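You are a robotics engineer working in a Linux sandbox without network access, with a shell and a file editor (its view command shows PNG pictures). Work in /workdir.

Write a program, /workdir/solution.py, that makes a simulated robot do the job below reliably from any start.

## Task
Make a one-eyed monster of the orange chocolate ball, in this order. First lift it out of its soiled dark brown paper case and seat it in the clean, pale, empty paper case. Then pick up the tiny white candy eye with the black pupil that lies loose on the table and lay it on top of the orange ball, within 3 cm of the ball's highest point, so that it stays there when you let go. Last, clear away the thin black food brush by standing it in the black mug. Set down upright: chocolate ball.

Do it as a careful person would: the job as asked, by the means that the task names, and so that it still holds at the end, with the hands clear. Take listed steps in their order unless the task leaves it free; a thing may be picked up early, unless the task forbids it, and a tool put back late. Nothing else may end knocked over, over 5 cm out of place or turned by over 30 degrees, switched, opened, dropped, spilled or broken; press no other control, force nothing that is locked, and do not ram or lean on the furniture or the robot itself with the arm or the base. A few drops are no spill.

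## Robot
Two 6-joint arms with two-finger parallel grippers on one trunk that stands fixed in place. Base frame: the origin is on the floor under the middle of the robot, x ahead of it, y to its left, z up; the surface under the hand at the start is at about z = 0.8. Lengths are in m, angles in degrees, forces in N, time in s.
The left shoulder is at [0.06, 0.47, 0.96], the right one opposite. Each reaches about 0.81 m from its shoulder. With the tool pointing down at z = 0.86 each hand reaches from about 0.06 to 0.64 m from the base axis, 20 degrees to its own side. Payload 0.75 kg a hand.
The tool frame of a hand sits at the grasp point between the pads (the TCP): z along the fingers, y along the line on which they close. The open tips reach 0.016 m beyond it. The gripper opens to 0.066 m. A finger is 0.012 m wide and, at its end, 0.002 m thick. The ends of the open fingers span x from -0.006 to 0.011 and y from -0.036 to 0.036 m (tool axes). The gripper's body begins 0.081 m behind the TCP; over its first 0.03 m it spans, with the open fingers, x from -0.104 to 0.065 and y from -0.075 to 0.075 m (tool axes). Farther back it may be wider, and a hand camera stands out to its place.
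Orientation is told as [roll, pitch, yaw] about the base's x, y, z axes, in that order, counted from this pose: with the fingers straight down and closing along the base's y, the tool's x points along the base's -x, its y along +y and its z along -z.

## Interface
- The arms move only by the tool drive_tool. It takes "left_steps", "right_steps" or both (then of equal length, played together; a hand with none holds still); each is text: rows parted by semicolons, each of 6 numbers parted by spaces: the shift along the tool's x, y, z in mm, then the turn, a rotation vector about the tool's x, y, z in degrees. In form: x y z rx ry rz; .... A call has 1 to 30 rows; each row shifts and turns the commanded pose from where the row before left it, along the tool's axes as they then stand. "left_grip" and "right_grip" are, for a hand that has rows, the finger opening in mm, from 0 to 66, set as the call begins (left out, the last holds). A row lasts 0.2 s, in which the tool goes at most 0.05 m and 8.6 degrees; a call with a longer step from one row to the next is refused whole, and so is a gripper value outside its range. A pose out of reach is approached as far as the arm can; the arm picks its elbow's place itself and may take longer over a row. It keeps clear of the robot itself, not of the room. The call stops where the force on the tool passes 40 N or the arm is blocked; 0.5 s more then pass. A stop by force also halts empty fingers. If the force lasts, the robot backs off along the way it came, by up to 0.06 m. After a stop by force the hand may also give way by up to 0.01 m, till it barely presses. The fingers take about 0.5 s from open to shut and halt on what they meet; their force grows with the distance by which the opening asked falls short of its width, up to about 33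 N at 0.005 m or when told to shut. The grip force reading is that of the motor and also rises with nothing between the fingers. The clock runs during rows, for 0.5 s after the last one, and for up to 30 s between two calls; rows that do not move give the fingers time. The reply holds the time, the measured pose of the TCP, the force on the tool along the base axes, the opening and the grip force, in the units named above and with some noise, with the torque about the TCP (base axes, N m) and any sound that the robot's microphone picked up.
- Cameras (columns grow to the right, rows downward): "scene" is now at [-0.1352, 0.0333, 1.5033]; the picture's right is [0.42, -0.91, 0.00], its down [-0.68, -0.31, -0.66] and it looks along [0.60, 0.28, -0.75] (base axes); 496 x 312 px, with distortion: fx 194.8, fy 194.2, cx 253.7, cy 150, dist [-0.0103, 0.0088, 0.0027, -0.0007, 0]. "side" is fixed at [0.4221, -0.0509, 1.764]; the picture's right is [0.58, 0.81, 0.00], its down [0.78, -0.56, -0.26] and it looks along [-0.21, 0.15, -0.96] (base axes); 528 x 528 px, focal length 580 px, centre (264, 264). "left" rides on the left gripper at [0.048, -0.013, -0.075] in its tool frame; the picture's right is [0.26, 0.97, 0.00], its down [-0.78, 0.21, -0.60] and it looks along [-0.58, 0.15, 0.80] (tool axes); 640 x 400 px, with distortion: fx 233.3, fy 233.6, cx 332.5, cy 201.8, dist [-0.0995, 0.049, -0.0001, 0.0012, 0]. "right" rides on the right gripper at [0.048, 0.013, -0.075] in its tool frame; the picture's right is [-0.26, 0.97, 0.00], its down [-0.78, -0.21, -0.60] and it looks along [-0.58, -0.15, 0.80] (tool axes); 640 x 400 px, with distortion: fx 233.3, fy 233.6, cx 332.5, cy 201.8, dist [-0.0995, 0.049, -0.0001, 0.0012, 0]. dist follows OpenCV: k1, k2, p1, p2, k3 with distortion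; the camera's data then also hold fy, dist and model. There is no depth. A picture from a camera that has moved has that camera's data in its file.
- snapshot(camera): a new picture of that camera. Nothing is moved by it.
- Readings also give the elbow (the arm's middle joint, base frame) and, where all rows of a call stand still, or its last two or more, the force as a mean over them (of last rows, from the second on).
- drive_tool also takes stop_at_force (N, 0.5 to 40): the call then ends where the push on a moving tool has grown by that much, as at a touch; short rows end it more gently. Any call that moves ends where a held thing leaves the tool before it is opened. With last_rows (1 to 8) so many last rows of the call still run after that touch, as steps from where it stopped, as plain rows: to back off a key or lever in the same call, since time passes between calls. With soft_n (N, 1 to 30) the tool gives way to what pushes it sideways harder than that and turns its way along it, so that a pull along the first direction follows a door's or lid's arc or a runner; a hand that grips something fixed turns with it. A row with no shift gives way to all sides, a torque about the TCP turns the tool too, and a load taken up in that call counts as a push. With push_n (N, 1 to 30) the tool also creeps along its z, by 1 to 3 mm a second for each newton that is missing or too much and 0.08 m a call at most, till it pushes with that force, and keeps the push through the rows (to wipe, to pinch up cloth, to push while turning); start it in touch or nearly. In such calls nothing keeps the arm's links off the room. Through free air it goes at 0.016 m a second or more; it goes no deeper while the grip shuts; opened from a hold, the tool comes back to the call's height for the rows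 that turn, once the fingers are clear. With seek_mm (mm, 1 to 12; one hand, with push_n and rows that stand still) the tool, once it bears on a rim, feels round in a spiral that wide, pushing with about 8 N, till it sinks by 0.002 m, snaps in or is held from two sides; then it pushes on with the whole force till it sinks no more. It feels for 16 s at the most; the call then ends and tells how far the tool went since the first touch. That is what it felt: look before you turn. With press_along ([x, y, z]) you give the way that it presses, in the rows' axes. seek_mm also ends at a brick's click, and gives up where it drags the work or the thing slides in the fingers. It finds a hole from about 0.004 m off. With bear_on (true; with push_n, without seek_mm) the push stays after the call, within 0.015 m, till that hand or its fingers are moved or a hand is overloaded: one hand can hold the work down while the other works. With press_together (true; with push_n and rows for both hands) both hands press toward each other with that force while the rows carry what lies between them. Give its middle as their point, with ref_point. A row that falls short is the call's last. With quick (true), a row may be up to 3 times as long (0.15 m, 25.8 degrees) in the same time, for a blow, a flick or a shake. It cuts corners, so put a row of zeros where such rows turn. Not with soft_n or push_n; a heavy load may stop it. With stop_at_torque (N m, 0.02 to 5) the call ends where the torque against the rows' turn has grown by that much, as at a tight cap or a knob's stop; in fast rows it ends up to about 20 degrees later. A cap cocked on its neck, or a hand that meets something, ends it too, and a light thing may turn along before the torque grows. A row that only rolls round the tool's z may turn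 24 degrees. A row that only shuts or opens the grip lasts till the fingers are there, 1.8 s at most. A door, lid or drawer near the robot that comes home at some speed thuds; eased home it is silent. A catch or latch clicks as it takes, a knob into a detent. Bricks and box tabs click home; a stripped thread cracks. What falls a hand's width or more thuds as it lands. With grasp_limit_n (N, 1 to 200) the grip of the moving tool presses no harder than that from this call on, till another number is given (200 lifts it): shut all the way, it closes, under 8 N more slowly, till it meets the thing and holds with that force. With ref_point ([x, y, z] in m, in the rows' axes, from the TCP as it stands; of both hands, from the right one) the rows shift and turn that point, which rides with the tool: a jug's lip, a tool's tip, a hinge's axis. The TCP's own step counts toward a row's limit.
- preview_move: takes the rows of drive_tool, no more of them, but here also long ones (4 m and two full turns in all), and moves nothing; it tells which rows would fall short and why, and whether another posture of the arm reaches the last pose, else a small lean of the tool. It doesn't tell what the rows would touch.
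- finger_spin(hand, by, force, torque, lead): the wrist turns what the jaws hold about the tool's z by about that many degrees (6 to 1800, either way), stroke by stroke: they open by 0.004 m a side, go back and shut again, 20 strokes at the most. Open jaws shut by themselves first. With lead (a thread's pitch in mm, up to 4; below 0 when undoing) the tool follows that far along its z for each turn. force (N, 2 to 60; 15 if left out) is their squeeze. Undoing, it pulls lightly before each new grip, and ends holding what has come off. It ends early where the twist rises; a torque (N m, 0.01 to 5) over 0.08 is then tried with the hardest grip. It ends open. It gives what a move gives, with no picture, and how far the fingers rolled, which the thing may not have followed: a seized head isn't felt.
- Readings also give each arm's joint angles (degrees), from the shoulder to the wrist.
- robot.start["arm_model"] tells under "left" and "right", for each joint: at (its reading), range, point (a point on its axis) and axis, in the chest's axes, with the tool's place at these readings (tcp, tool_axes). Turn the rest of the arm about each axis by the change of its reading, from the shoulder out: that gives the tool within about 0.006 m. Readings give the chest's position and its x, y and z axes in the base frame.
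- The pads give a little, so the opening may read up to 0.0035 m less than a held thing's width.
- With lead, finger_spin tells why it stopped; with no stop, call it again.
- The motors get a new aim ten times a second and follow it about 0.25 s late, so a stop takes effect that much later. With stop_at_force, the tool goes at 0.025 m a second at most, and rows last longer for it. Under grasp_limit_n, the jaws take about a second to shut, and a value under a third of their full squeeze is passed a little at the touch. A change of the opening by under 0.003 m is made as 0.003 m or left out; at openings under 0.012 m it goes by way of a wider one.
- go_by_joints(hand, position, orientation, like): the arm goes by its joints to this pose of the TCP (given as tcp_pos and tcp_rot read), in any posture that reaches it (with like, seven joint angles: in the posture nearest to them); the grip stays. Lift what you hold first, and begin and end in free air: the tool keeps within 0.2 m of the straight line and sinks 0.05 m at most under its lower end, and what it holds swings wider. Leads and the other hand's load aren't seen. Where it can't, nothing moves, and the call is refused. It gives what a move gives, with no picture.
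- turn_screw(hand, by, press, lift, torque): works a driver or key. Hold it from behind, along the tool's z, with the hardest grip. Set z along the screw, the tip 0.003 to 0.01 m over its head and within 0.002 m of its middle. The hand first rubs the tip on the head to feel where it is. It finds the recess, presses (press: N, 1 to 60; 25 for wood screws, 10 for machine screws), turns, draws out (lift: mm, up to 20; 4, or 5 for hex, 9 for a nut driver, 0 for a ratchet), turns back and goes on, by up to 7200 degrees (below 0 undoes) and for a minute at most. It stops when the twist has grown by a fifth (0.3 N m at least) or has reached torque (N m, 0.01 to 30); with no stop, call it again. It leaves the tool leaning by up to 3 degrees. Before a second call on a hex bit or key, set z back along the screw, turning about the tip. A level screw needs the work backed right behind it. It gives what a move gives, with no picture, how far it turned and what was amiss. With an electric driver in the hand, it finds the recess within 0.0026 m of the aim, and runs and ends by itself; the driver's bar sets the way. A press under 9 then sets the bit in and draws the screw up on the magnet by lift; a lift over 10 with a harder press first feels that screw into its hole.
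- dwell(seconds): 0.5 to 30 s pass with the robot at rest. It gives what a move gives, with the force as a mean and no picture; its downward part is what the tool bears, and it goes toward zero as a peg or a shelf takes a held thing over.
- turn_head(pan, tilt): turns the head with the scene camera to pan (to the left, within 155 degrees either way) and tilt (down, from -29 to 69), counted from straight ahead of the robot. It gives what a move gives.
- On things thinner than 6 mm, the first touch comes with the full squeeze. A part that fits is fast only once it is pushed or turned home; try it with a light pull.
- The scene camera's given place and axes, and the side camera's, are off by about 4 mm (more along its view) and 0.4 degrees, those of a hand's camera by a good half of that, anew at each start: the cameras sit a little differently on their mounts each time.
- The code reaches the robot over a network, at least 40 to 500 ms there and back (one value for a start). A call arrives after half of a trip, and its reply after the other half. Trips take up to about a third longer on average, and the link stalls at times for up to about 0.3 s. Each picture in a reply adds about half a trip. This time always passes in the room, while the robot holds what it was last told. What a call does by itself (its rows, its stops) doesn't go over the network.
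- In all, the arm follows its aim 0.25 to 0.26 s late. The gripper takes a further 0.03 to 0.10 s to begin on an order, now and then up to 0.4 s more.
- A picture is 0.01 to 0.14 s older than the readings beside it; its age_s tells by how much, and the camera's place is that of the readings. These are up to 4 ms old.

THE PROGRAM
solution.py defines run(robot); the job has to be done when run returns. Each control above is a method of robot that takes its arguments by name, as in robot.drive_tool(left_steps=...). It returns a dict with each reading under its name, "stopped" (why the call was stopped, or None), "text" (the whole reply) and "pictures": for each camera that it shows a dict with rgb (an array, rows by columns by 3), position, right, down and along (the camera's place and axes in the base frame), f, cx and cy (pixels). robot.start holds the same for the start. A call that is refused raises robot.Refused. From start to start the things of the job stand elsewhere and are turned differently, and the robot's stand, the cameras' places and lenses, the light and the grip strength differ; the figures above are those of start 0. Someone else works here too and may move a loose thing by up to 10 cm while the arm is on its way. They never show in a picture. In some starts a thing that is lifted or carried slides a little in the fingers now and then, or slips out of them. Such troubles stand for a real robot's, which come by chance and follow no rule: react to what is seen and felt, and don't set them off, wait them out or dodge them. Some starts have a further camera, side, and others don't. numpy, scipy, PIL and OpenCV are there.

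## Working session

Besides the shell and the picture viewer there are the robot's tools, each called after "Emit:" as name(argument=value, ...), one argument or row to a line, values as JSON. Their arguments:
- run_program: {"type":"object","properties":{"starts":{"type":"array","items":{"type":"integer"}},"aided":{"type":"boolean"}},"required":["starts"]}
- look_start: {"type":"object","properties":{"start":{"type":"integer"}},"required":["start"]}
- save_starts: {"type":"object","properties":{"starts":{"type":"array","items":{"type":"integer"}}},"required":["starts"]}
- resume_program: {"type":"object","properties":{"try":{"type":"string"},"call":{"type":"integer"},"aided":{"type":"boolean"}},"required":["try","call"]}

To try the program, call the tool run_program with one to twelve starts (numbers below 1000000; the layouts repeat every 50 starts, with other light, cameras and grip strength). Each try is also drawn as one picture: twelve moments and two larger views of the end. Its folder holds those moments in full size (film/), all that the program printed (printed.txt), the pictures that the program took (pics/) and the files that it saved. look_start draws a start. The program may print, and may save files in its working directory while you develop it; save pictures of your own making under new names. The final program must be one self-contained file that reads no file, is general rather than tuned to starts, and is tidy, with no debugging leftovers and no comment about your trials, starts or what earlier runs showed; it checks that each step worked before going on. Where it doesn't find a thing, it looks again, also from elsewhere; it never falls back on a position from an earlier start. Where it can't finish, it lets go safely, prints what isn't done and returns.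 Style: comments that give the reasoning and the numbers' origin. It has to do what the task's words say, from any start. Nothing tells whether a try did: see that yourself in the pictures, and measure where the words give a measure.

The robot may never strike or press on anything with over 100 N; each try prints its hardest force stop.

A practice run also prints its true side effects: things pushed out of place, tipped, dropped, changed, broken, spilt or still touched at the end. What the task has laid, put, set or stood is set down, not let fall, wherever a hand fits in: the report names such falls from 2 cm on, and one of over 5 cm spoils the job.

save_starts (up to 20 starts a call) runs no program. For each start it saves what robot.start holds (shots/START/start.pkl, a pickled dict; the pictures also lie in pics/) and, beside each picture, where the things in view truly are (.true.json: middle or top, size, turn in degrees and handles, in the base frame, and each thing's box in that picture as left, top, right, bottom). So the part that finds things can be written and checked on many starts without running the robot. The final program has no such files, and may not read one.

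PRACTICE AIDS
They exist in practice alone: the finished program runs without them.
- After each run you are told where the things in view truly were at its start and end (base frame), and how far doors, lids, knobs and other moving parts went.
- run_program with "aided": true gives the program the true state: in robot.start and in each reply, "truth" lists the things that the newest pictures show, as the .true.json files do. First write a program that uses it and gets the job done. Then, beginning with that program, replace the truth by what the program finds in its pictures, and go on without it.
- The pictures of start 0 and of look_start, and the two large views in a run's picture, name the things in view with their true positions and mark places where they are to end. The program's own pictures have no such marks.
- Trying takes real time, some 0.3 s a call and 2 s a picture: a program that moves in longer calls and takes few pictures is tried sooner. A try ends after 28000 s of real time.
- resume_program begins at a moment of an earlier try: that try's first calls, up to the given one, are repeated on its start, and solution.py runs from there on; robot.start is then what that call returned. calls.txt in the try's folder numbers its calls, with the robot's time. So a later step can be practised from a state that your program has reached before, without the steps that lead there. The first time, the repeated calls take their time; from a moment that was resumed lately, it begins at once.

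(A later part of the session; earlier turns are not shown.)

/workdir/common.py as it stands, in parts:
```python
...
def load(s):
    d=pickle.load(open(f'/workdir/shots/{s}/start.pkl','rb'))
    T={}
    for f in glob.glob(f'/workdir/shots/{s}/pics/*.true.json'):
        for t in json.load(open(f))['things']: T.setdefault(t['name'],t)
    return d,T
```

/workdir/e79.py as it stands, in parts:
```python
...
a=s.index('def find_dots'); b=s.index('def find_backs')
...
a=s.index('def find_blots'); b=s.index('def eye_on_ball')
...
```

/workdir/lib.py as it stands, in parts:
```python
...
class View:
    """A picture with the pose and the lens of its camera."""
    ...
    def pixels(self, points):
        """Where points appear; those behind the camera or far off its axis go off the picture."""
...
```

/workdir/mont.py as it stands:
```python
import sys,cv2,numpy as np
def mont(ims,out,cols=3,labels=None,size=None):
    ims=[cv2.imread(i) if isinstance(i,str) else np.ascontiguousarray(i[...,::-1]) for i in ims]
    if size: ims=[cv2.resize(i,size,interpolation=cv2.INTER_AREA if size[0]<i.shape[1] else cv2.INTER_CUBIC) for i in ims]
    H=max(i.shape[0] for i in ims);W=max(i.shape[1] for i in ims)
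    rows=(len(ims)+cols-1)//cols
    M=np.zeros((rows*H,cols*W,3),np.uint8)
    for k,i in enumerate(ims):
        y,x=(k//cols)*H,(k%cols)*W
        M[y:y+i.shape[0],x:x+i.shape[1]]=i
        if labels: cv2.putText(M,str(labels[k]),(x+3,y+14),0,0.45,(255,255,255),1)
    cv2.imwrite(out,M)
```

Emit:
run_program(
  starts=[163,164,165,166,167,168,169,170,171,172,173,174],
)

```text
start 163: the program ran to its end; ended at 244 s after 135 calls; force stops 0; side effects: none; picture: runs/055_start163/film.png
truly, at the start (base frame, m): chocolate bomb middle [0.48, -0.09, 0.833], turned -90.0 degrees; paper case middle [0.476, 0.03, 0.814], turned -179.0 degrees; candy eye middle [0.303, -0.085, 0.802], turned 169.0 degrees; food brush middle [0.334, 0.063, 0.803], turned -120.0 degrees; mug middle [0.467, 0.153, 0.847], turned 66.0 degrees; soiled paper case middle [0.48, -0.09, 0.814], turned -90.0 degrees
truly, at the end (base frame, m): chocolate bomb middle [0.478, 0.032, 0.833], turned -82.0 degrees; paper case middle [0.476, 0.03, 0.814], turned -179.0 degrees; candy eye middle [0.476, 0.034, 0.867], turned -171.0 degrees; food brush middle [0.464, 0.125, 0.869], turned -58.0 degrees; mug middle [0.467, 0.153, 0.847], turned 66.0 degrees; round piping nozzle middle [0.572, -0.394, 0.814], turned -4.0 degrees; round-tip piping bag middle [0.569, -0.488, 0.82]; soiled paper case middle [0.48, -0.09, 0.814], turned -90.0 degrees; remote off button middle [0.616, 0.57, 0.815], slid to -0.0 (shut 0.0, open 0.002); grass piping nozzle middle [0.651, -0.394, 0.814], turned -177.0 degrees; candle remote middle [0.63, 0.57, 0.807], turned -90.0 degrees
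truly, parts that move: right table drawer slides from 0 (shut) to 360 (open) mm: 0 at the start, 0 to 0 on the way, 0 at the end; remote off button slides from 0 (shut) to 2 (open) mm: -0 at the start, -0 to -0 on the way, -0 at the end; remote on button slides from 0 (shut) to 2 (open) mm: -0 at the start, -0 to -0 on the way, -0 at the end; left table drawer slides from 0 (shut) to 360 (open) mm: 0 at the start, 0 to 0 on the way, 0 at the end; string lights switch slides from -12 (shut) to 0 (open) mm: -0 at the start, -0 to -0 on the way, -0 at the end
All done.

start 164: the program ran to its end; ended at 242 s after 128 calls; force stops 0; side effects: none; picture: runs/055_start164/film.png
truly, at the start (base frame, m): chocolate bomb middle [0.43, -0.14, 0.833], turned -90.0 degrees; paper case middle [0.409, 0.007, 0.814], turned -114.0 degrees; candy eye middle [0.293, -0.171, 0.802], turned 93.0 degrees; food brush middle [0.29, 0.135, 0.803], turned 25.0 degrees; mug middle [0.438, 0.169, 0.847], turned -83.0 degrees; soiled paper case middle [0.43, -0.14, 0.814], turned -90.0 degrees; round piping nozzle middle [0.522, -0.444, 0.814], turned -4.0 degrees; right eye of the bomb middle [0.663, -0.006, 0.866], turned -116.0 degrees; left eye of the bomb middle [0.656, 0.01, 0.866], turned -79.0 degrees; short flameless candle middle [0.698, -0.238, 0.875], turned -50.0 degrees
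truly, at the end (base frame, m): chocolate bomb middle [0.407, 0.006, 0.833], turned -78.0 degrees; paper case middle [0.409, 0.007, 0.814], turned -114.0 degrees; candy eye middle [0.408, 0.006, 0.867], turned 94.0 degrees; food brush middle [0.443, 0.168, 0.875], turned 114.0 degrees; mug middle [0.438, 0.169, 0.847], turned -83.0 degrees; round piping nozzle middle [0.522, -0.444, 0.814], turned -4.0 degrees; soiled paper case middle [0.43, -0.14, 0.814], turned -90.0 degrees; round-tip piping bag middle [0.519, -0.538, 0.82]; candle remote middle [0.58, 0.52, 0.807], turned -90.0 degrees; grass piping nozzle middle [0.601, -0.444, 0.814], turned -177.0 degrees; sponge middle [0.545, 0.67, 0.816]; right table drawer middle [0.471, -0.32, 0.683], slid to 0.0 (shut 0.0, open 0.36); grass-tip piping bag middle [0.602, -0.538, 0.821]; left table drawer middle [0.471, 0.32, 0.683], slid to 0.0 (shut 0.0, open 0.36)
truly, parts that move: right table drawer slides from 0 (shut) to 360 (open) mm: 0 at the start, 0 to 0 on the way, 0 at the end; remote off button slides from 0 (shut) to 2 (open) mm: -0 at the start, -0 to -0 on the way, -0 at the end; remote on button slides from 0 (shut) to 2 (open) mm: -0 at the start, -0 to -0 on the way, -0 at the end; left table drawer slides from 0 (shut) to 360 (open) mm: 0 at the start, 0 to 0 on the way, 0 at the end; dial turns from 0 (shut) to 355 (open) degrees: 0 at the start, 0 to 0 on the way, 0 at the end; string lights switch slides from -12 (shut) to 0 (open) mm: -0 at the start, -0 to -0 on the way, -0 at the end
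All done.

start 165: the program ran to its end; ended at 252 s after 135 calls; force stops 0; side effects: none; picture: runs/055_start165/film.png
truly, at the start (base frame, m): chocolate bomb middle [0.43, -0.04, 0.833], turned -90.0 degrees; paper case middle [0.436, 0.088, 0.814], turned 172.0 degrees; candy eye middle [0.344, 0.017, 0.802], turned -32.0 degrees; food brush middle [0.353, 0.149, 0.803], turned 100.0 degrees; mug middle [0.418, 0.361, 0.847], turned -73.0 degrees; soiled paper case middle [0.43, -0.04, 0.814], turned -90.0 degrees; left eye of the bomb middle [0.655, 0.11, 0.866], turned -79.0 degrees; skeleton hand ornament middle [0.648, 0.268, 0.821], turned -90.0 degrees; right eye of the bomb middle [0.663, 0.093, 0.866], turned -116.0 degrees; chocolate bomb with eyes middle [0.661, 0.103, 0.833], turned -90.0 degrees; paper case of the bomb with eyes middle [0.662, 0.1, 0.815], turned -70.0 degrees; round piping nozzle middle [0.522, -0.344, 0.814], turned -4.0 degrees
truly, at the end (base frame, m): chocolate bomb middle [0.437, 0.087, 0.833], turned -82.0 degrees; paper case middle [0.436, 0.088, 0.814], turned 172.0 degrees; candy eye middle [0.438, 0.084, 0.867], turned -19.0 degrees; food brush middle [0.416, 0.398, 0.874], turned -102.0 degrees; mug middle [0.418, 0.361, 0.847], turned -73.0 degrees; round piping nozzle middle [0.522, -0.344, 0.814], turned -4.0 degrees; round-tip piping bag middle [0.519, -0.438, 0.82]; grass piping nozzle middle [0.601, -0.344, 0.814], turned -177.0 degrees; grass-tip piping bag middle [0.602, -0.438, 0.821]; soiled paper case middle [0.43, -0.04, 0.814], turned -90.0 degrees; candle remote middle [0.58, 0.62, 0.807], turned -90.0 degrees; left table drawer middle [0.471, 0.42, 0.683], slid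 to 0.0 (shut 0.0, open 0.36); right table drawer middle [0.471, -0.22, 0.683], slid to 0.0 (shut 0.0, open 0.36)
truly, parts that move: right table drawer slides from 0 (shut) to 360 (open) mm: 0 at the start, 0 to 0 on the way, 0 at the end; remote off button slides from 0 (shut) to 2 (open) mm: -0 at the start, -0 to -0 on the way, -0 at the end; left table drawer slides from 0 (shut) to 360 (open) mm: 0 at the start, 0 to 0 on the way, 0 at the end; remote on button slides from 0 (shut) to 2 (open) mm: -0 at the start, -0 to -0 on the way, -0 at the end; string lights switch slides from -12 (shut) to 0 (open) mm: -0 at the start, -0 to -0 on the way, -0 at the end
All done.

start 166: the program ran to its end; ended at 228 s after 131 calls; force stops 0; side effects: none; picture: runs/055_start166/film.png
truly, at the start (base frame, m): chocolate bomb middle [0.43, -0.04, 0.833], turned -90.0 degrees; paper case middle [0.415, 0.142, 0.814], turned -90.0 degrees; candy eye middle [0.32, -0.005, 0.802], turned -95.0 degrees; food brush middle [0.314, 0.122, 0.803], turned -64.0 degrees; mug middle [0.413, 0.336, 0.847], turned -56.0 degrees; soiled paper case middle [0.43, -0.04, 0.814], turned -90.0 degrees; left eye of the bomb middle [0.655, 0.11, 0.866], turned -79.0 degrees; right eye of the bomb middle [0.663, 0.093, 0.866], turned -116.0 degrees; chocolate bomb with eyes middle [0.661, 0.103, 0.833], turned -90.0 degrees; skeleton hand ornament middle [0.648, 0.268, 0.821], turned -90.0 degrees
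truly, at the end (base frame, m): chocolate bomb middle [0.418, 0.141, 0.833], turned -77.0 degrees; paper case middle [0.415, 0.142, 0.814], turned -90.0 degrees; candy eye middle [0.417, 0.139, 0.867], turned -77.0 degrees; food brush middle [0.399, 0.372, 0.875], turned -80.0 degrees; mug middle [0.413, 0.336, 0.847], turned -56.0 degrees; round piping nozzle middle [0.522, -0.344, 0.814], turned -4.0 degrees; round-tip piping bag middle [0.519, -0.438, 0.82]; grass piping nozzle middle [0.601, -0.344, 0.814], turned -177.0 degrees; grass-tip piping bag middle [0.602, -0.438, 0.821]; candle remote middle [0.58, 0.62, 0.807], turned -90.0 degrees; left table drawer middle [0.471, 0.42, 0.683], slid to 0.0 (shut 0.0, open 0.36); soiled paper case middle [0.43, -0.04, 0.814], turned -90.0 degrees; right table drawer middle [0.471, -0.22, 0.683], slid to 0.0 (shut 0.0, open 0.36)
truly, parts that move: right table drawer slides from 0 (shut) to 360 (open) mm: 0 at the start, 0 to 0 on the way, 0 at the end; left table drawer slides from 0 (shut) to 360 (open) mm: 0 at the start, 0 to 0 on the way, 0 at the end; remote on button slides from 0 (shut) to 2 (open) mm: -0 at the start, -0 to -0 on the way, -0 at the end; remote off button slides from 0 (shut) to 2 (open) mm: -0 at the start, -0 to -0 on the way, -0 at the end
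All done.

start 167: the program ran to its end; ended at 277 s after 126 calls; force stops 0; side effects: none; picture: runs/055_start167/film.png
truly, at the start (base frame, m): chocolate bomb middle [0.43, -0.14, 0.833], turned -90.0 degrees; paper case middle [0.42, 0.016, 0.814], turned -109.0 degrees; candy eye middle [0.275, -0.122, 0.802], turned -118.0 degrees; food brush middle [0.273, 0.024, 0.803], turned 94.0 degrees; mug middle [0.382, 0.179, 0.847], turned 129.0 degrees; soiled paper case middle [0.43, -0.14, 0.814], turned -90.0 degrees
truly, at the end (base frame, m): chocolate bomb middle [0.418, 0.012, 0.833], turned -78.0 degrees; paper case middle [0.42, 0.015, 0.814], turned -110.0 degrees; candy eye middle [0.418, 0.013, 0.867], turned -123.0 degrees; food brush middle [0.405, 0.18, 0.874], turned -130.0 degrees; mug middle [0.382, 0.179, 0.847], turned 129.0 degrees; round piping nozzle middle [0.522, -0.444, 0.814], turned -4.0 degrees; soiled paper case middle [0.43, -0.14, 0.814], turned -90.0 degrees; round-tip piping bag middle [0.519, -0.538, 0.82]; candle remote middle [0.58, 0.52, 0.807], turned -90.0 degrees; grass piping nozzle middle [0.601, -0.444, 0.814], turned -177.0 degrees; sponge middle [0.545, 0.67, 0.816]; right table drawer middle [0.471, -0.32, 0.683], slid to 0.0 (shut 0.0, open 0.36); grass-tip piping bag middle [0.602, -0.538, 0.821]; left table drawer middle [0.471, 0.32, 0.683], slid to 0.0 (shut 0.0, open 0.36)
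truly, parts that move: right table drawer slides from 0 (shut) to 360 (open) mm: 0 at the start, 0 to 0 on the way, 0 at the end; left table drawer slides from 0 (shut) to 360 (open) mm: 0 at the start, 0 to 0 on the way, 0 at the end; remote off button slides from 0 (shut) to 2 (open) mm: -0 at the start, -0 to -0 on the way, -0 at the end; remote on button slides from 0 (shut) to 2 (open) mm: -0 at the start, -0 to -0 on the way, -0 at the end; dial turns from 0 (shut) to 355 (open) degrees: 0 at the start, 0 to 0 on the way, 0 at the end; string lights switch slides from -12 (shut) to 0 (open) mm: -0 at the start, -0 to -0 on the way, -0 at the end
All done.

start 168: the program ran to its end; ended at 265 s after 125 calls; force stops 0; side effects: none; picture: runs/055_start168/film.png
truly, at the start (base frame, m): chocolate bomb middle [0.43, -0.14, 0.833], turned -90.0 degrees; paper case middle [0.391, 0.015, 0.814], turned 22.0 degrees; candy eye middle [0.342, -0.075, 0.802], turned -46.0 degrees; food brush middle [0.306, 0.136, 0.803], turned -137.0 degrees; mug middle [0.435, 0.216, 0.847], turned 87.0 degrees; soiled paper case middle [0.43, -0.14, 0.814], turned -90.0 degrees
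truly, at the end (base frame, m): chocolate bomb middle [0.393, 0.013, 0.833], turned -76.0 degrees; paper case middle [0.391, 0.015, 0.814], turned 22.0 degrees; candy eye middle [0.392, 0.011, 0.867], turned -46.0 degrees; food brush middle [0.441, 0.208, 0.869], turned 64.0 degrees; mug middle [0.435, 0.216, 0.847], turned 87.0 degrees; round piping nozzle middle [0.522, -0.444, 0.814], turned -4.0 degrees; soiled paper case middle [0.43, -0.14, 0.814], turned -90.0 degrees; round-tip piping bag middle [0.519, -0.538, 0.82]; candle remote middle [0.58, 0.52, 0.807], turned -90.0 degrees; grass piping nozzle middle [0.601, -0.444, 0.814], turned -177.0 degrees; sponge middle [0.545, 0.67, 0.816]; right table drawer middle [0.471, -0.32, 0.683], slid to 0.0 (shut 0.0, open 0.36); grass-tip piping bag middle [0.602, -0.538, 0.821]; left table drawer middle [0.471, 0.32, 0.683], slid to 0.0 (shut 0.0, open 0.36)
truly, parts that move: right table drawer slides from 0 (shut) to 360 (open) mm: 0 at the start, 0 to 0 on the way, 0 at the end; left table drawer slides from 0 (shut) to 360 (open) mm: 0 at the start, 0 to 0 on the way, 0 at the end; remote off button slides from 0 (shut) to 2 (open) mm: -0 at the start, -0 to -0 on the way, -0 at the end; dial turns from 0 (shut) to 355 (open) degrees: 0 at the start, 0 to 0 on the way, 0 at the end; remote on button slides from 0 (shut) to 2 (open) mm: -0 at the start, -0 to -0 on the way, -0 at the end; string lights switch slides from -12 (shut) to 0 (open) mm: -0 at the start, -0 to -0 on the way, -0 at the end
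All done.

start 169: the program ran to its end; ended at 268 s after 125 calls; force stops 0; side effects: none; picture: runs/055_start169/film.png
truly, at the start (base frame, m): chocolate bomb middle [0.43, -0.09, 0.833], turned -90.0 degrees; paper case middle [0.42, 0.07, 0.814], turned 166.0 degrees; candy eye middle [0.312, -0.129, 0.802], turned -104.0 degrees; food brush middle [0.351, 0.138, 0.803], turned 92.0 degrees; mug middle [0.368, 0.29, 0.847], turned -167.0 degrees; soiled paper case middle [0.43, -0.09, 0.814], turned -90.0 degrees; left eye of the bomb middle [0.655, 0.06, 0.866], turned -79.0 degrees
truly, at the end (base frame, m): chocolate bomb middle [0.419, 0.07, 0.833], turned -79.0 degrees; paper case middle [0.42, 0.07, 0.814], turned 166.0 degrees; candy eye middle [0.418, 0.068, 0.867], turned -101.0 degrees; food brush middle [0.394, 0.313, 0.875], turned -117.0 degrees; mug middle [0.368, 0.29, 0.847], turned -167.0 degrees; round piping nozzle middle [0.522, -0.394, 0.814], turned -4.0 degrees; round-tip piping bag middle [0.519, -0.488, 0.82]; soiled paper case middle [0.43, -0.09, 0.814], turned -90.0 degrees; grass piping nozzle middle [0.601, -0.394, 0.814], turned -177.0 degrees; candle remote middle [0.58, 0.57, 0.807], turned -90.0 degrees; grass-tip piping bag middle [0.602, -0.488, 0.821]; right table drawer middle [0.471, -0.27, 0.683], slid to 0.0 (shut 0.0, open 0.36); left table drawer middle [0.471, 0.37, 0.683], slid to 0.0 (shut 0.0, open 0.36); sponge middle [0.545, 0.72, 0.816]
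truly, parts that move: right table drawer slides from 0 (shut) to 360 (open) mm: 0 at the start, 0 to 0 on the way, 0 at the end; left table drawer slides from 0 (shut) to 360 (open) mm: 0 at the start, 0 to 0 on the way, 0 at the end; remote off button slides from 0 (shut) to 2 (open) mm: -0 at the start, -0 to -0 on the way, -0 at the end; remote on button slides from 0 (shut) to 2 (open) mm: -0 at the start, -0 to -0 on the way, -0 at the end; string lights switch slides from -12 (shut) to 0 (open) mm: -0 at the start, -0 to -0 on the way, -0 at the end
All done.

start 170: the program ran to its end; ended at 246 s after 135 calls; force stops 0; side effects: none; picture: runs/055_start170/film.png
truly, at the start (base frame, m): chocolate bomb middle [0.43, -0.14, 0.833], turned -90.0 degrees; paper case middle [0.404, 0.008, 0.814], turned 87.0 degrees; candy eye middle [0.246, -0.134, 0.802], turned -100.0 degrees; food brush middle [0.326, 0.054, 0.803], turned -95.0 degrees; mug middle [0.341, 0.227, 0.847], turned -171.0 degrees; soiled paper case middle [0.43, -0.14, 0.814], turned -90.0 degrees
truly, at the end (base frame, m): chocolate bomb middle [0.401, 0.008, 0.833], turned -78.0 degrees; paper case middle [0.404, 0.008, 0.814], turned 87.0 degrees; candy eye middle [0.4, 0.005, 0.867], turned -107.0 degrees; food brush middle [0.369, 0.248, 0.874], turned -117.0 degrees; mug middle [0.341, 0.227, 0.847], turned -171.0 degrees; round piping nozzle middle [0.522, -0.444, 0.814], turned -4.0 degrees; soiled paper case middle [0.43, -0.14, 0.814], turned -90.0 degrees; round-tip piping bag middle [0.519, -0.538, 0.82]; candle remote middle [0.58, 0.52, 0.807], turned -90.0 degrees; grass piping nozzle middle [0.601, -0.444, 0.814], turned -177.0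 degrees; sponge middle [0.545, 0.67, 0.816]; right table drawer middle [0.471, -0.32, 0.683], slid to 0.0 (shut 0.0, open 0.36); grass-tip piping bag middle [0.602, -0.538, 0.821]; left table drawer middle [0.471, 0.32, 0.683], slid to 0.0 (shut 0.0, open 0.36); short flameless candle middle [0.698, -0.238, 0.875], turned -50.0 degrees
truly, parts that move: right table drawer slides from 0 (shut) to 360 (open) mm: 0 at the start, 0 to 0 on the way, 0 at the end; left table drawer slides from 0 (shut) to 360 (open) mm: 0 at the start, 0 to 0 on the way, 0 at the end; remote off button slides from 0 (shut) to 2 (open) mm: -0 at the start, -0 to -0 on the way, -0 at the end; remote on button slides from 0 (shut) to 2 (open) mm: -0 at the start, -0 to -0 on the way, -0 at the end; dial turns from 0 (shut) to 355 (open) degrees: 0 at the start, 0 to 0 on the way, 0 at the end; string lights switch slides from -12 (shut) to 0 (open) mm: -0 at the start, -0 to -0 on the way, -0 at the end
All done.

start 171: the program ran to its end; ended at 320 s after 162 calls; force stops 0; side effects: none; picture: runs/055_start171/film.png
truly, at the start (base frame, m): chocolate bomb middle [0.43, -0.04, 0.833], turned -90.0 degrees; paper case middle [0.318, 0.079, 0.814], turned 171.0 degrees; candy eye middle [0.236, -0.033, 0.802], turned 178.0 degrees; food brush middle [0.285, 0.17, 0.803], turned -160.0 degrees; mug middle [0.341, 0.322, 0.847], turned 107.0 degrees; soiled paper case middle [0.43, -0.04, 0.814], turned -90.0 degrees; left eye of the bomb middle [0.655, 0.11, 0.866], turned -79.0 degrees
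truly, at the end (base frame, m): chocolate bomb middle [0.316, 0.079, 0.833], turned -71.0 degrees; paper case middle [0.318, 0.079, 0.814], turned 171.0 degrees; candy eye middle [0.313, 0.083, 0.867], turned -165.0 degrees; food brush middle [0.349, 0.317, 0.869], turned 87.0 degrees; mug middle [0.341, 0.322, 0.847], turned 107.0 degrees; round piping nozzle middle [0.522, -0.344, 0.814], turned -4.0 degrees; round-tip piping bag middle [0.519, -0.438, 0.82]; grass piping nozzle middle [0.601, -0.344, 0.814], turned -177.0 degrees; grass-tip piping bag middle [0.602, -0.438, 0.821]; candle remote middle [0.58, 0.62, 0.807], turned -90.0 degrees; left table drawer middle [0.471, 0.42, 0.683], slid to 0.0 (shut 0.0, open 0.36); soiled paper case middle [0.43, -0.04, 0.814], turned -90.0 degrees; right table drawer middle [0.471, -0.22, 0.683], slid to 0.0 (shut 0.0, open 0.36)
truly, parts that move: right table drawer slides from 0 (shut) to 360 (open) mm: 0 at the start, 0 to 0 on the way, 0 at the end; remote off button slides from 0 (shut) to 2 (open) mm: -0 at the start, -0 to -0 on the way, -0 at the end; left table drawer slides from 0 (shut) to 360 (open) mm: 0 at the start, 0 to 0 on the way, 0 at the end; remote on button slides from 0 (shut) to 2 (open) mm: -0 at the start, -0 to -0 on the way, -0 at the end
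Trouble: the eye isn't where it was
All done.

start 172: the program ran to its end; ended at 536 s after 250 calls; force stops 0; side effects: none; picture: runs/055_start172/film.png
truly, at the start (base frame, m): chocolate bomb middle [0.48, -0.09, 0.833], turned -90.0 degrees; paper case middle [0.454, 0.053, 0.814], turned 156.0 degrees; candy eye middle [0.36, -0.115, 0.802], turned -141.0 degrees; food brush middle [0.351, 0.034, 0.803], turned 84.0 degrees; mug middle [0.447, 0.206, 0.847], turned 93.0 degrees; soiled paper case middle [0.48, -0.09, 0.814], turned -90.0 degrees
truly, at the end (base frame, m): chocolate bomb middle [0.465, 0.035, 0.833], turned -78.0 degrees; paper case middle [0.463, 0.033, 0.814], turned 156.0 degrees; candy eye middle [0.465, 0.035, 0.867], turned 159.0 degrees; food brush middle [0.463, 0.202, 0.874], turned -139.0 degrees; mug middle [0.447, 0.206, 0.847], turned 93.0 degrees; round piping nozzle middle [0.572, -0.394, 0.814], turned -4.0 degrees; round-tip piping bag middle [0.569, -0.488, 0.82]; soiled paper case middle [0.48, -0.09, 0.814], turned -90.0 degrees; grass piping nozzle middle [0.651, -0.394, 0.814], turned -177.0 degrees; candle remote middle [0.63, 0.57, 0.807], turned -90.0 degrees; right table drawer middle [0.521, -0.27, 0.683], slid to 0.0 (shut 0.0, open 0.36); grass-tip piping bag middle [0.652, -0.488, 0.821]; left table drawer middle [0.521, 0.37, 0.683], slid to 0.0 (shut 0.0, open 0.36)
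truly, parts that move: right table drawer slides from 0 (shut) to 360 (open) mm: 0 at the start, 0 to 0 on the way, 0 at the end; left table drawer slides from 0 (shut) to 360 (open) mm: 0 at the start, 0 to 0 on the way, 0 at the end; remote on button slides from 0 (shut) to 2 (open) mm: -0 at the start, -0 to -0 on the way, -0 at the end; remote off button slides from 0 (shut) to 2 (open) mm: -0 at the start, -0 to -0 on the way, -0 at the end; string lights switch slides from -12 (shut) to 0 (open) mm: -0 at the start, -0 to -0 on the way, -0 at the end
Trouble: the eye isn't where it was
Trouble: neither hand can take the eye to its place
All done.

start 173: the program ran to its end; ended at 1594 s after 664 calls; force stops 0; side effects: none; picture: runs/055_start173/film.png
truly, at the start (base frame, m): chocolate bomb middle [0.48, -0.04, 0.833], turned -90.0 degrees; paper case middle [0.49, 0.082, 0.814], turned 10.0 degrees; candy eye middle [0.405, -0.106, 0.802], turned 117.0 degrees; food brush middle [0.364, 0.17, 0.803], turned -17.0 degrees; mug middle [0.445, 0.294, 0.847], turned 96.0 degrees; soiled paper case middle [0.48, -0.04, 0.814], turned -90.0 degrees
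truly, at the end (base frame, m): chocolate bomb middle [0.506, 0.119, 0.833], turned -79.0 degrees; paper case middle [0.508, 0.116, 0.814], turned 4.0 degrees; candy eye middle [0.582, 0.01, 0.802], turned 2.0 degrees; food brush middle [0.364, 0.17, 0.803], turned -17.0 degrees; mug middle [0.445, 0.294, 0.847], turned 96.0 degrees; round piping nozzle middle [0.572, -0.344, 0.814], turned -4.0 degrees; round-tip piping bag middle [0.569, -0.438, 0.82]; soiled paper case middle [0.494, -0.079, 0.814], turned -83.0 degrees; grass piping nozzle middle [0.651, -0.344, 0.814], turned -177.0 degrees; grass-tip piping bag middle [0.652, -0.438, 0.821]; left table drawer middle [0.521, 0.42, 0.683], slid to 0.0 (shut 0.0, open 0.36)
truly, parts that move: left table drawer slides from 0 (shut) to 360 (open) mm: 0 at the start, 0 to 0 on the way, 0 at the end; right table drawer slides from 0 (shut) to 360 (open) mm: 0 at the start, 0 to 0 on the way, 0 at the end; remote off button slides from 0 (shut) to 2 (open) mm: -0 at the start, -0 to -0 on the way, -0 at the end; remote on button slides from 0 (shut) to 2 (open) mm: -0 at the start, -0 to -0 on the way, -0 at the end; string lights switch slides from -12 (shut) to 0 (open) mm: -0 at the start, -0 to -0 on the way, -0 at the end
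Trouble: the left arm was stopped: stopped in row 15 (left hand): the held thing left the tool; the commanded pose is now the measured one
Giving up: the eye is nowhere to be seen
Trouble: neither hand can take the eye to its place
Trouble: neither hand can take the eye to its place
Trouble: the eye isn't where it was
Trouble: the eye may have stood on its edge
Giving up: the eye is nowhere to be seen
Not done: laying the eye on the ball; standing the brush in the mug

start 174: the program ran to its end; ended at 244 s after 126 calls; force stops 0; side effects: none; picture: runs/055_start174/film.png
truly, at the start (base frame, m): chocolate bomb middle [0.43, -0.04, 0.833], turned -90.0 degrees; paper case middle [0.413, 0.13, 0.814], turned 14.0 degrees; candy eye middle [0.313, 0.015, 0.802], turned 116.0 degrees; food brush middle [0.284, 0.166, 0.803], turned 117.0 degrees; mug middle [0.396, 0.358, 0.847], turned 56.0 degrees; soiled paper case middle [0.43, -0.04, 0.814], turned -90.0 degrees
truly, at the end (base frame, m): chocolate bomb middle [0.413, 0.13, 0.833], turned -80.0 degrees; paper case middle [0.413, 0.13, 0.814], turned 14.0 degrees; candy eye middle [0.411, 0.131, 0.867], turned 134.0 degrees; food brush middle [0.403, 0.329, 0.876], turned 141.0 degrees; mug middle [0.396, 0.358, 0.847], turned 56.0 degrees; round piping nozzle middle [0.522, -0.344, 0.814], turned -4.0 degrees; round-tip piping bag middle [0.519, -0.438, 0.82]; grass piping nozzle middle [0.601, -0.344, 0.814], turned -177.0 degrees; grass-tip piping bag middle [0.602, -0.438, 0.821]; candle remote middle [0.58, 0.62, 0.807], turned -90.0 degrees; left table drawer middle [0.471, 0.42, 0.683], slid to 0.0 (shut 0.0, open 0.36); soiled paper case middle [0.43, -0.04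, 0.814], turned -90.0 degrees; right table drawer middle [0.471, -0.22, 0.683], slid to 0.0 (shut 0.0, open 0.36)
truly, parts that move: right table drawer slides from 0 (shut) to 360 (open) mm: 0 at the start, 0 to 0 on the way, 0 at the end; left table drawer slides from 0 (shut) to 360 (open) mm: 0 at the start, 0 to 0 on the way, 0 at the end; remote on button slides from 0 (shut) to 2 (open) mm: -0 at the start, -0 to -0 on the way, -0 at the end; remote off button slides from 0 (shut) to 2 (open) mm: -0 at the start, -0 to -0 on the way, -0 at the end
All done.
```

View /workdir/runs/055_start173/film.png

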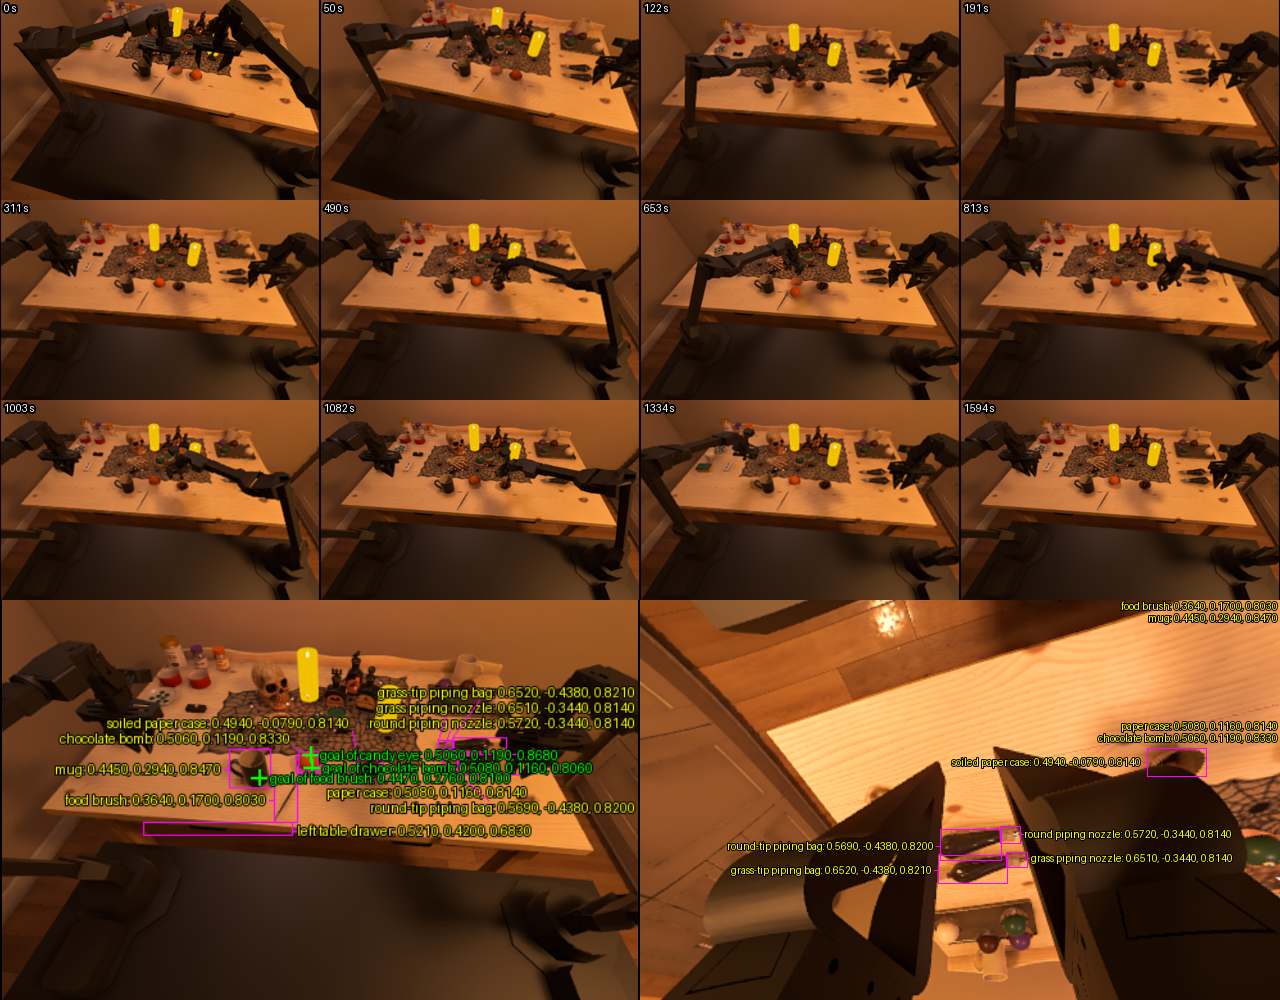

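```bash
cd /workdir && ls runs/055_start173 runs/055_start173/film; ls runs/055_start173/pics | wc -l; cat pw.py | head -60; cat rpl.py | head -50; head -c 600 runs/055_start173/calls.txt
```

```text
runs/055_start173:
calls.txt
film
film.png
pics
printed.txt
solution.py

runs/055_start173/film:
00_0s.png
01_50s.png
02_122s.png
03_191s.png
04_311s.png
05_490s.png
06_653s.png
07_813s.png
08_1003s.png
09_1082s.png
10_1334s.png
11_1594s.png
476
# pw.py cols width RUN:n,n,a-b ... : montage of logged pictures of several runs
import sys,pickle,numpy as np
from mont import mont
ims=[];lab=[]
for a in sys.argv[3:]:
    run,ns=a.split(':'); start,log=pickle.load(open(f'runs/{run}/log.pkl','rb'))
    for p in ns.split(','):
        for n in range(int(p.split('-')[0]),int(p.split('-')[-1])+1):
            if n<=len(log) and log[n-1][0]=='snapshot':
                ims.append(list(log[n-1][2]['pictures'].values())[0]['rgb']); lab.append(run.split('start')[1]+':%d'%n)
w=int(sys.argv[2]); mont(ims,'pics/a.png',int(sys.argv[1]),labels=lab,size=(w,w*5//8))
# replay a logged run offline with lib.py; replay(run, upto) returns the Job as it stood after call upto
import pickle,sys,io,contextlib,lib
from lib import *
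class Stop(BaseException): pass
def replay(run,upto,quiet=True):
    start,log=pickle.load(open('/workdir/runs/%s/log.pkl'%run,'rb')); k=[0]; J=[]
    class R:
        class Refused(Exception): pass
        def __getattr__(s,name):
            def call(**kw):
                if k[0]>=upto: raise Stop
                assert log[k[0]][0]==name,(k[0],name,log[k[0]][0]); k[0]+=1; return log[k[0]-1][2]
            return call
    R.start=start
    init=Worker.__init__
    def i2(self,r): init(self,r); J.append(self)
    Worker.__init__=i2
    try:
        with contextlib.redirect_stdout(io.StringIO() if quiet else sys.stdout): lib.run(R())
    except Stop: pass
    Worker.__init__=init
    return J[0]
np.set_printoptions(precision=1,suppress=True,linewidth=200)
1 2.2 s go_by_joints
2 4.3 s go_by_joints
3 6.8 s drive_tool
4 7.1 s snapshot
5 10.9 s drive_tool
6 11.2 s snapshot
7 13.7 s drive_tool
8 14.0 s snapshot
9 16.4 s drive_tool
10 16.8 s snapshot
11 20.0 s drive_tool
12 20.4 s snapshot
13 24.8 s drive_tool
14 25.1 s snapshot
15 30.3 s drive_tool
16 30.6 s snapshot
17 34.5 s drive_tool
18 37.2 s drive_tool
19 37.5 s snapshot
20 41.0 s drive_tool
21 41.4 s snapshot
22 43.8 s drive_tool
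23 44.1 s snapshot
24 46.9 s drive_tool
25 47.2 s snapshot
26 50.4 s drive_tool
27 50.7 s snapshot
28 54.7 s drive_tool
29 55.0 s snapshot
30 59.9 s drive_tool
31 60
```

```bash
cd /workdir && ls runs/055_start173/pics | sed -n '1,8p;60,80p' | tr '\n' ' '; cat runs/055_start173/pics/$(ls runs/055_start173/pics | grep json | tail -1); echo; sed -n 78,110p runs/055_start173/calls.txt | tr '\n' ';'; cat mont.py
```

```text
000_left.json 000_left.png 000_right.json 000_right.png 000_scene.json 000_scene.png 000_side.json 000_side.png 077_scene.png 079_left.json 079_left.png 081_left.json 081_left.png 082_scene.json 082_scene.png 084_left.json 084_left.png 094_left.json 094_left.png 106_left.json 106_left.png 119_left.json 119_left.png 121_left.json 121_left.png 125_right.json 125_right.png 127_right.json 127_right.png {"position": [0.4734, 0.0826, 0.9283], "right": [0.3169, 0.9297, -0.1879], "down": [0.2844, 0.0958, 0.9539], "along": [0.9048, -0.3557, -0.2341], "f": 233.3, "cx": 332.5, "cy": 201.8, "fy": 233.6, "dist": [-0.0995, 0.049, -0.0001, 0.0012, 0], "model": "radial", "age_s": 0.016}
78 167.6 s snapshot;79 169.6 s drive_tool;80 171.2 s drive_tool;81 172.9 s drive_tool;82 174.6 s drive_tool;83 176.5 s drive_tool;84 177.9 s drive_tool;85 179.3 s drive_tool;86 180.8 s drive_tool;87 182.0 s drive_tool;88 182.3 s snapshot;89 185.2 s drive_tool;90 186.4 s drive_tool;91 190.8 s drive_tool;92 192.2 s drive_tool;93 194.0 s drive_tool;94 197.1 s drive_tool;95 198.1 s go_by_joints;96 202.6 s drive_tool;97 203.6 s go_by_joints;98 207.9 s drive_tool;99 208.3 s snapshot;100 211.6 s drive_tool;101 211.9 s snapshot;102 217.7 s drive_tool;103 223.0 s drive_tool;104 223.3 s snapshot;105 226.3 s drive_tool;106 226.6 s snapshot;107 229.8 s drive_tool;108 230.1 s snapshot;109 234.7 s drive_tool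;110 235.0 s snapshot;import sys,cv2,numpy as np
def mont(ims,out,cols=3,labels=None,size=None):
    ims=[cv2.imread(i) if isinstance(i,str) else np.ascontiguousarray(i[...,::-1]) for i in ims]
    if size: ims=[cv2.resize(i,size,interpolation=cv2.INTER_AREA if size[0]<i.shape[1] else cv2.INTER_CUBIC) for i in ims]
    H=max(i.shape[0] for i in ims);W=max(i.shape[1] for i in ims)
    rows=(len(ims)+cols-1)//cols
    M=np.zeros((rows*H,cols*W,3),np.uint8)
    for k,i in enumerate(ims):
        y,x=(k//cols)*H,(k%cols)*W
        M[y:y+i.shape[0],x:x+i.shape[1]]=i
        if labels: cv2.putText(M,str(labels[k]),(x+3,y+14),0,0.45,(255,255,255),1)
    cv2.imwrite(out,M)
```

```bash
cd /workdir && cat > /tmp/v173.py <<'E'
import sys,glob,json,cv2,numpy as np
sys.path.insert(0,'/workdir')
from lib import *
from mont import mont
P=np.array([0.582,0.01,0.804])
ims=[];lab=[]
for j in sorted(glob.glob('runs/055_start173/pics/*_[lr]*.json')):
    d=json.load(open(j)); d['rgb']=cv2.imread(j[:-4]+'png')[...,::-1]
    v=View(d); u=v.pixels(P); far=np.linalg.norm(P-v.place)
    if 40<u[0]<600 and 30<u[1]<230 and far<0.27:
        x,y=int(u[0]),int(u[1])
        im=np.pad(d['rgb'],((60,60),(60,60),(0,0)))[y:y+120,x:x+120]
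        ims.append(im); lab.append(j.split('/')[-1][:5]+' %.2f'%far)
print(len(ims))
k=max(1,len(ims)//24)
mont(ims[::k][:30],'pics/a.png',6,labels=lab[::k],size=(210,210))
E
python /tmp/v173.py
```

```text
75
```

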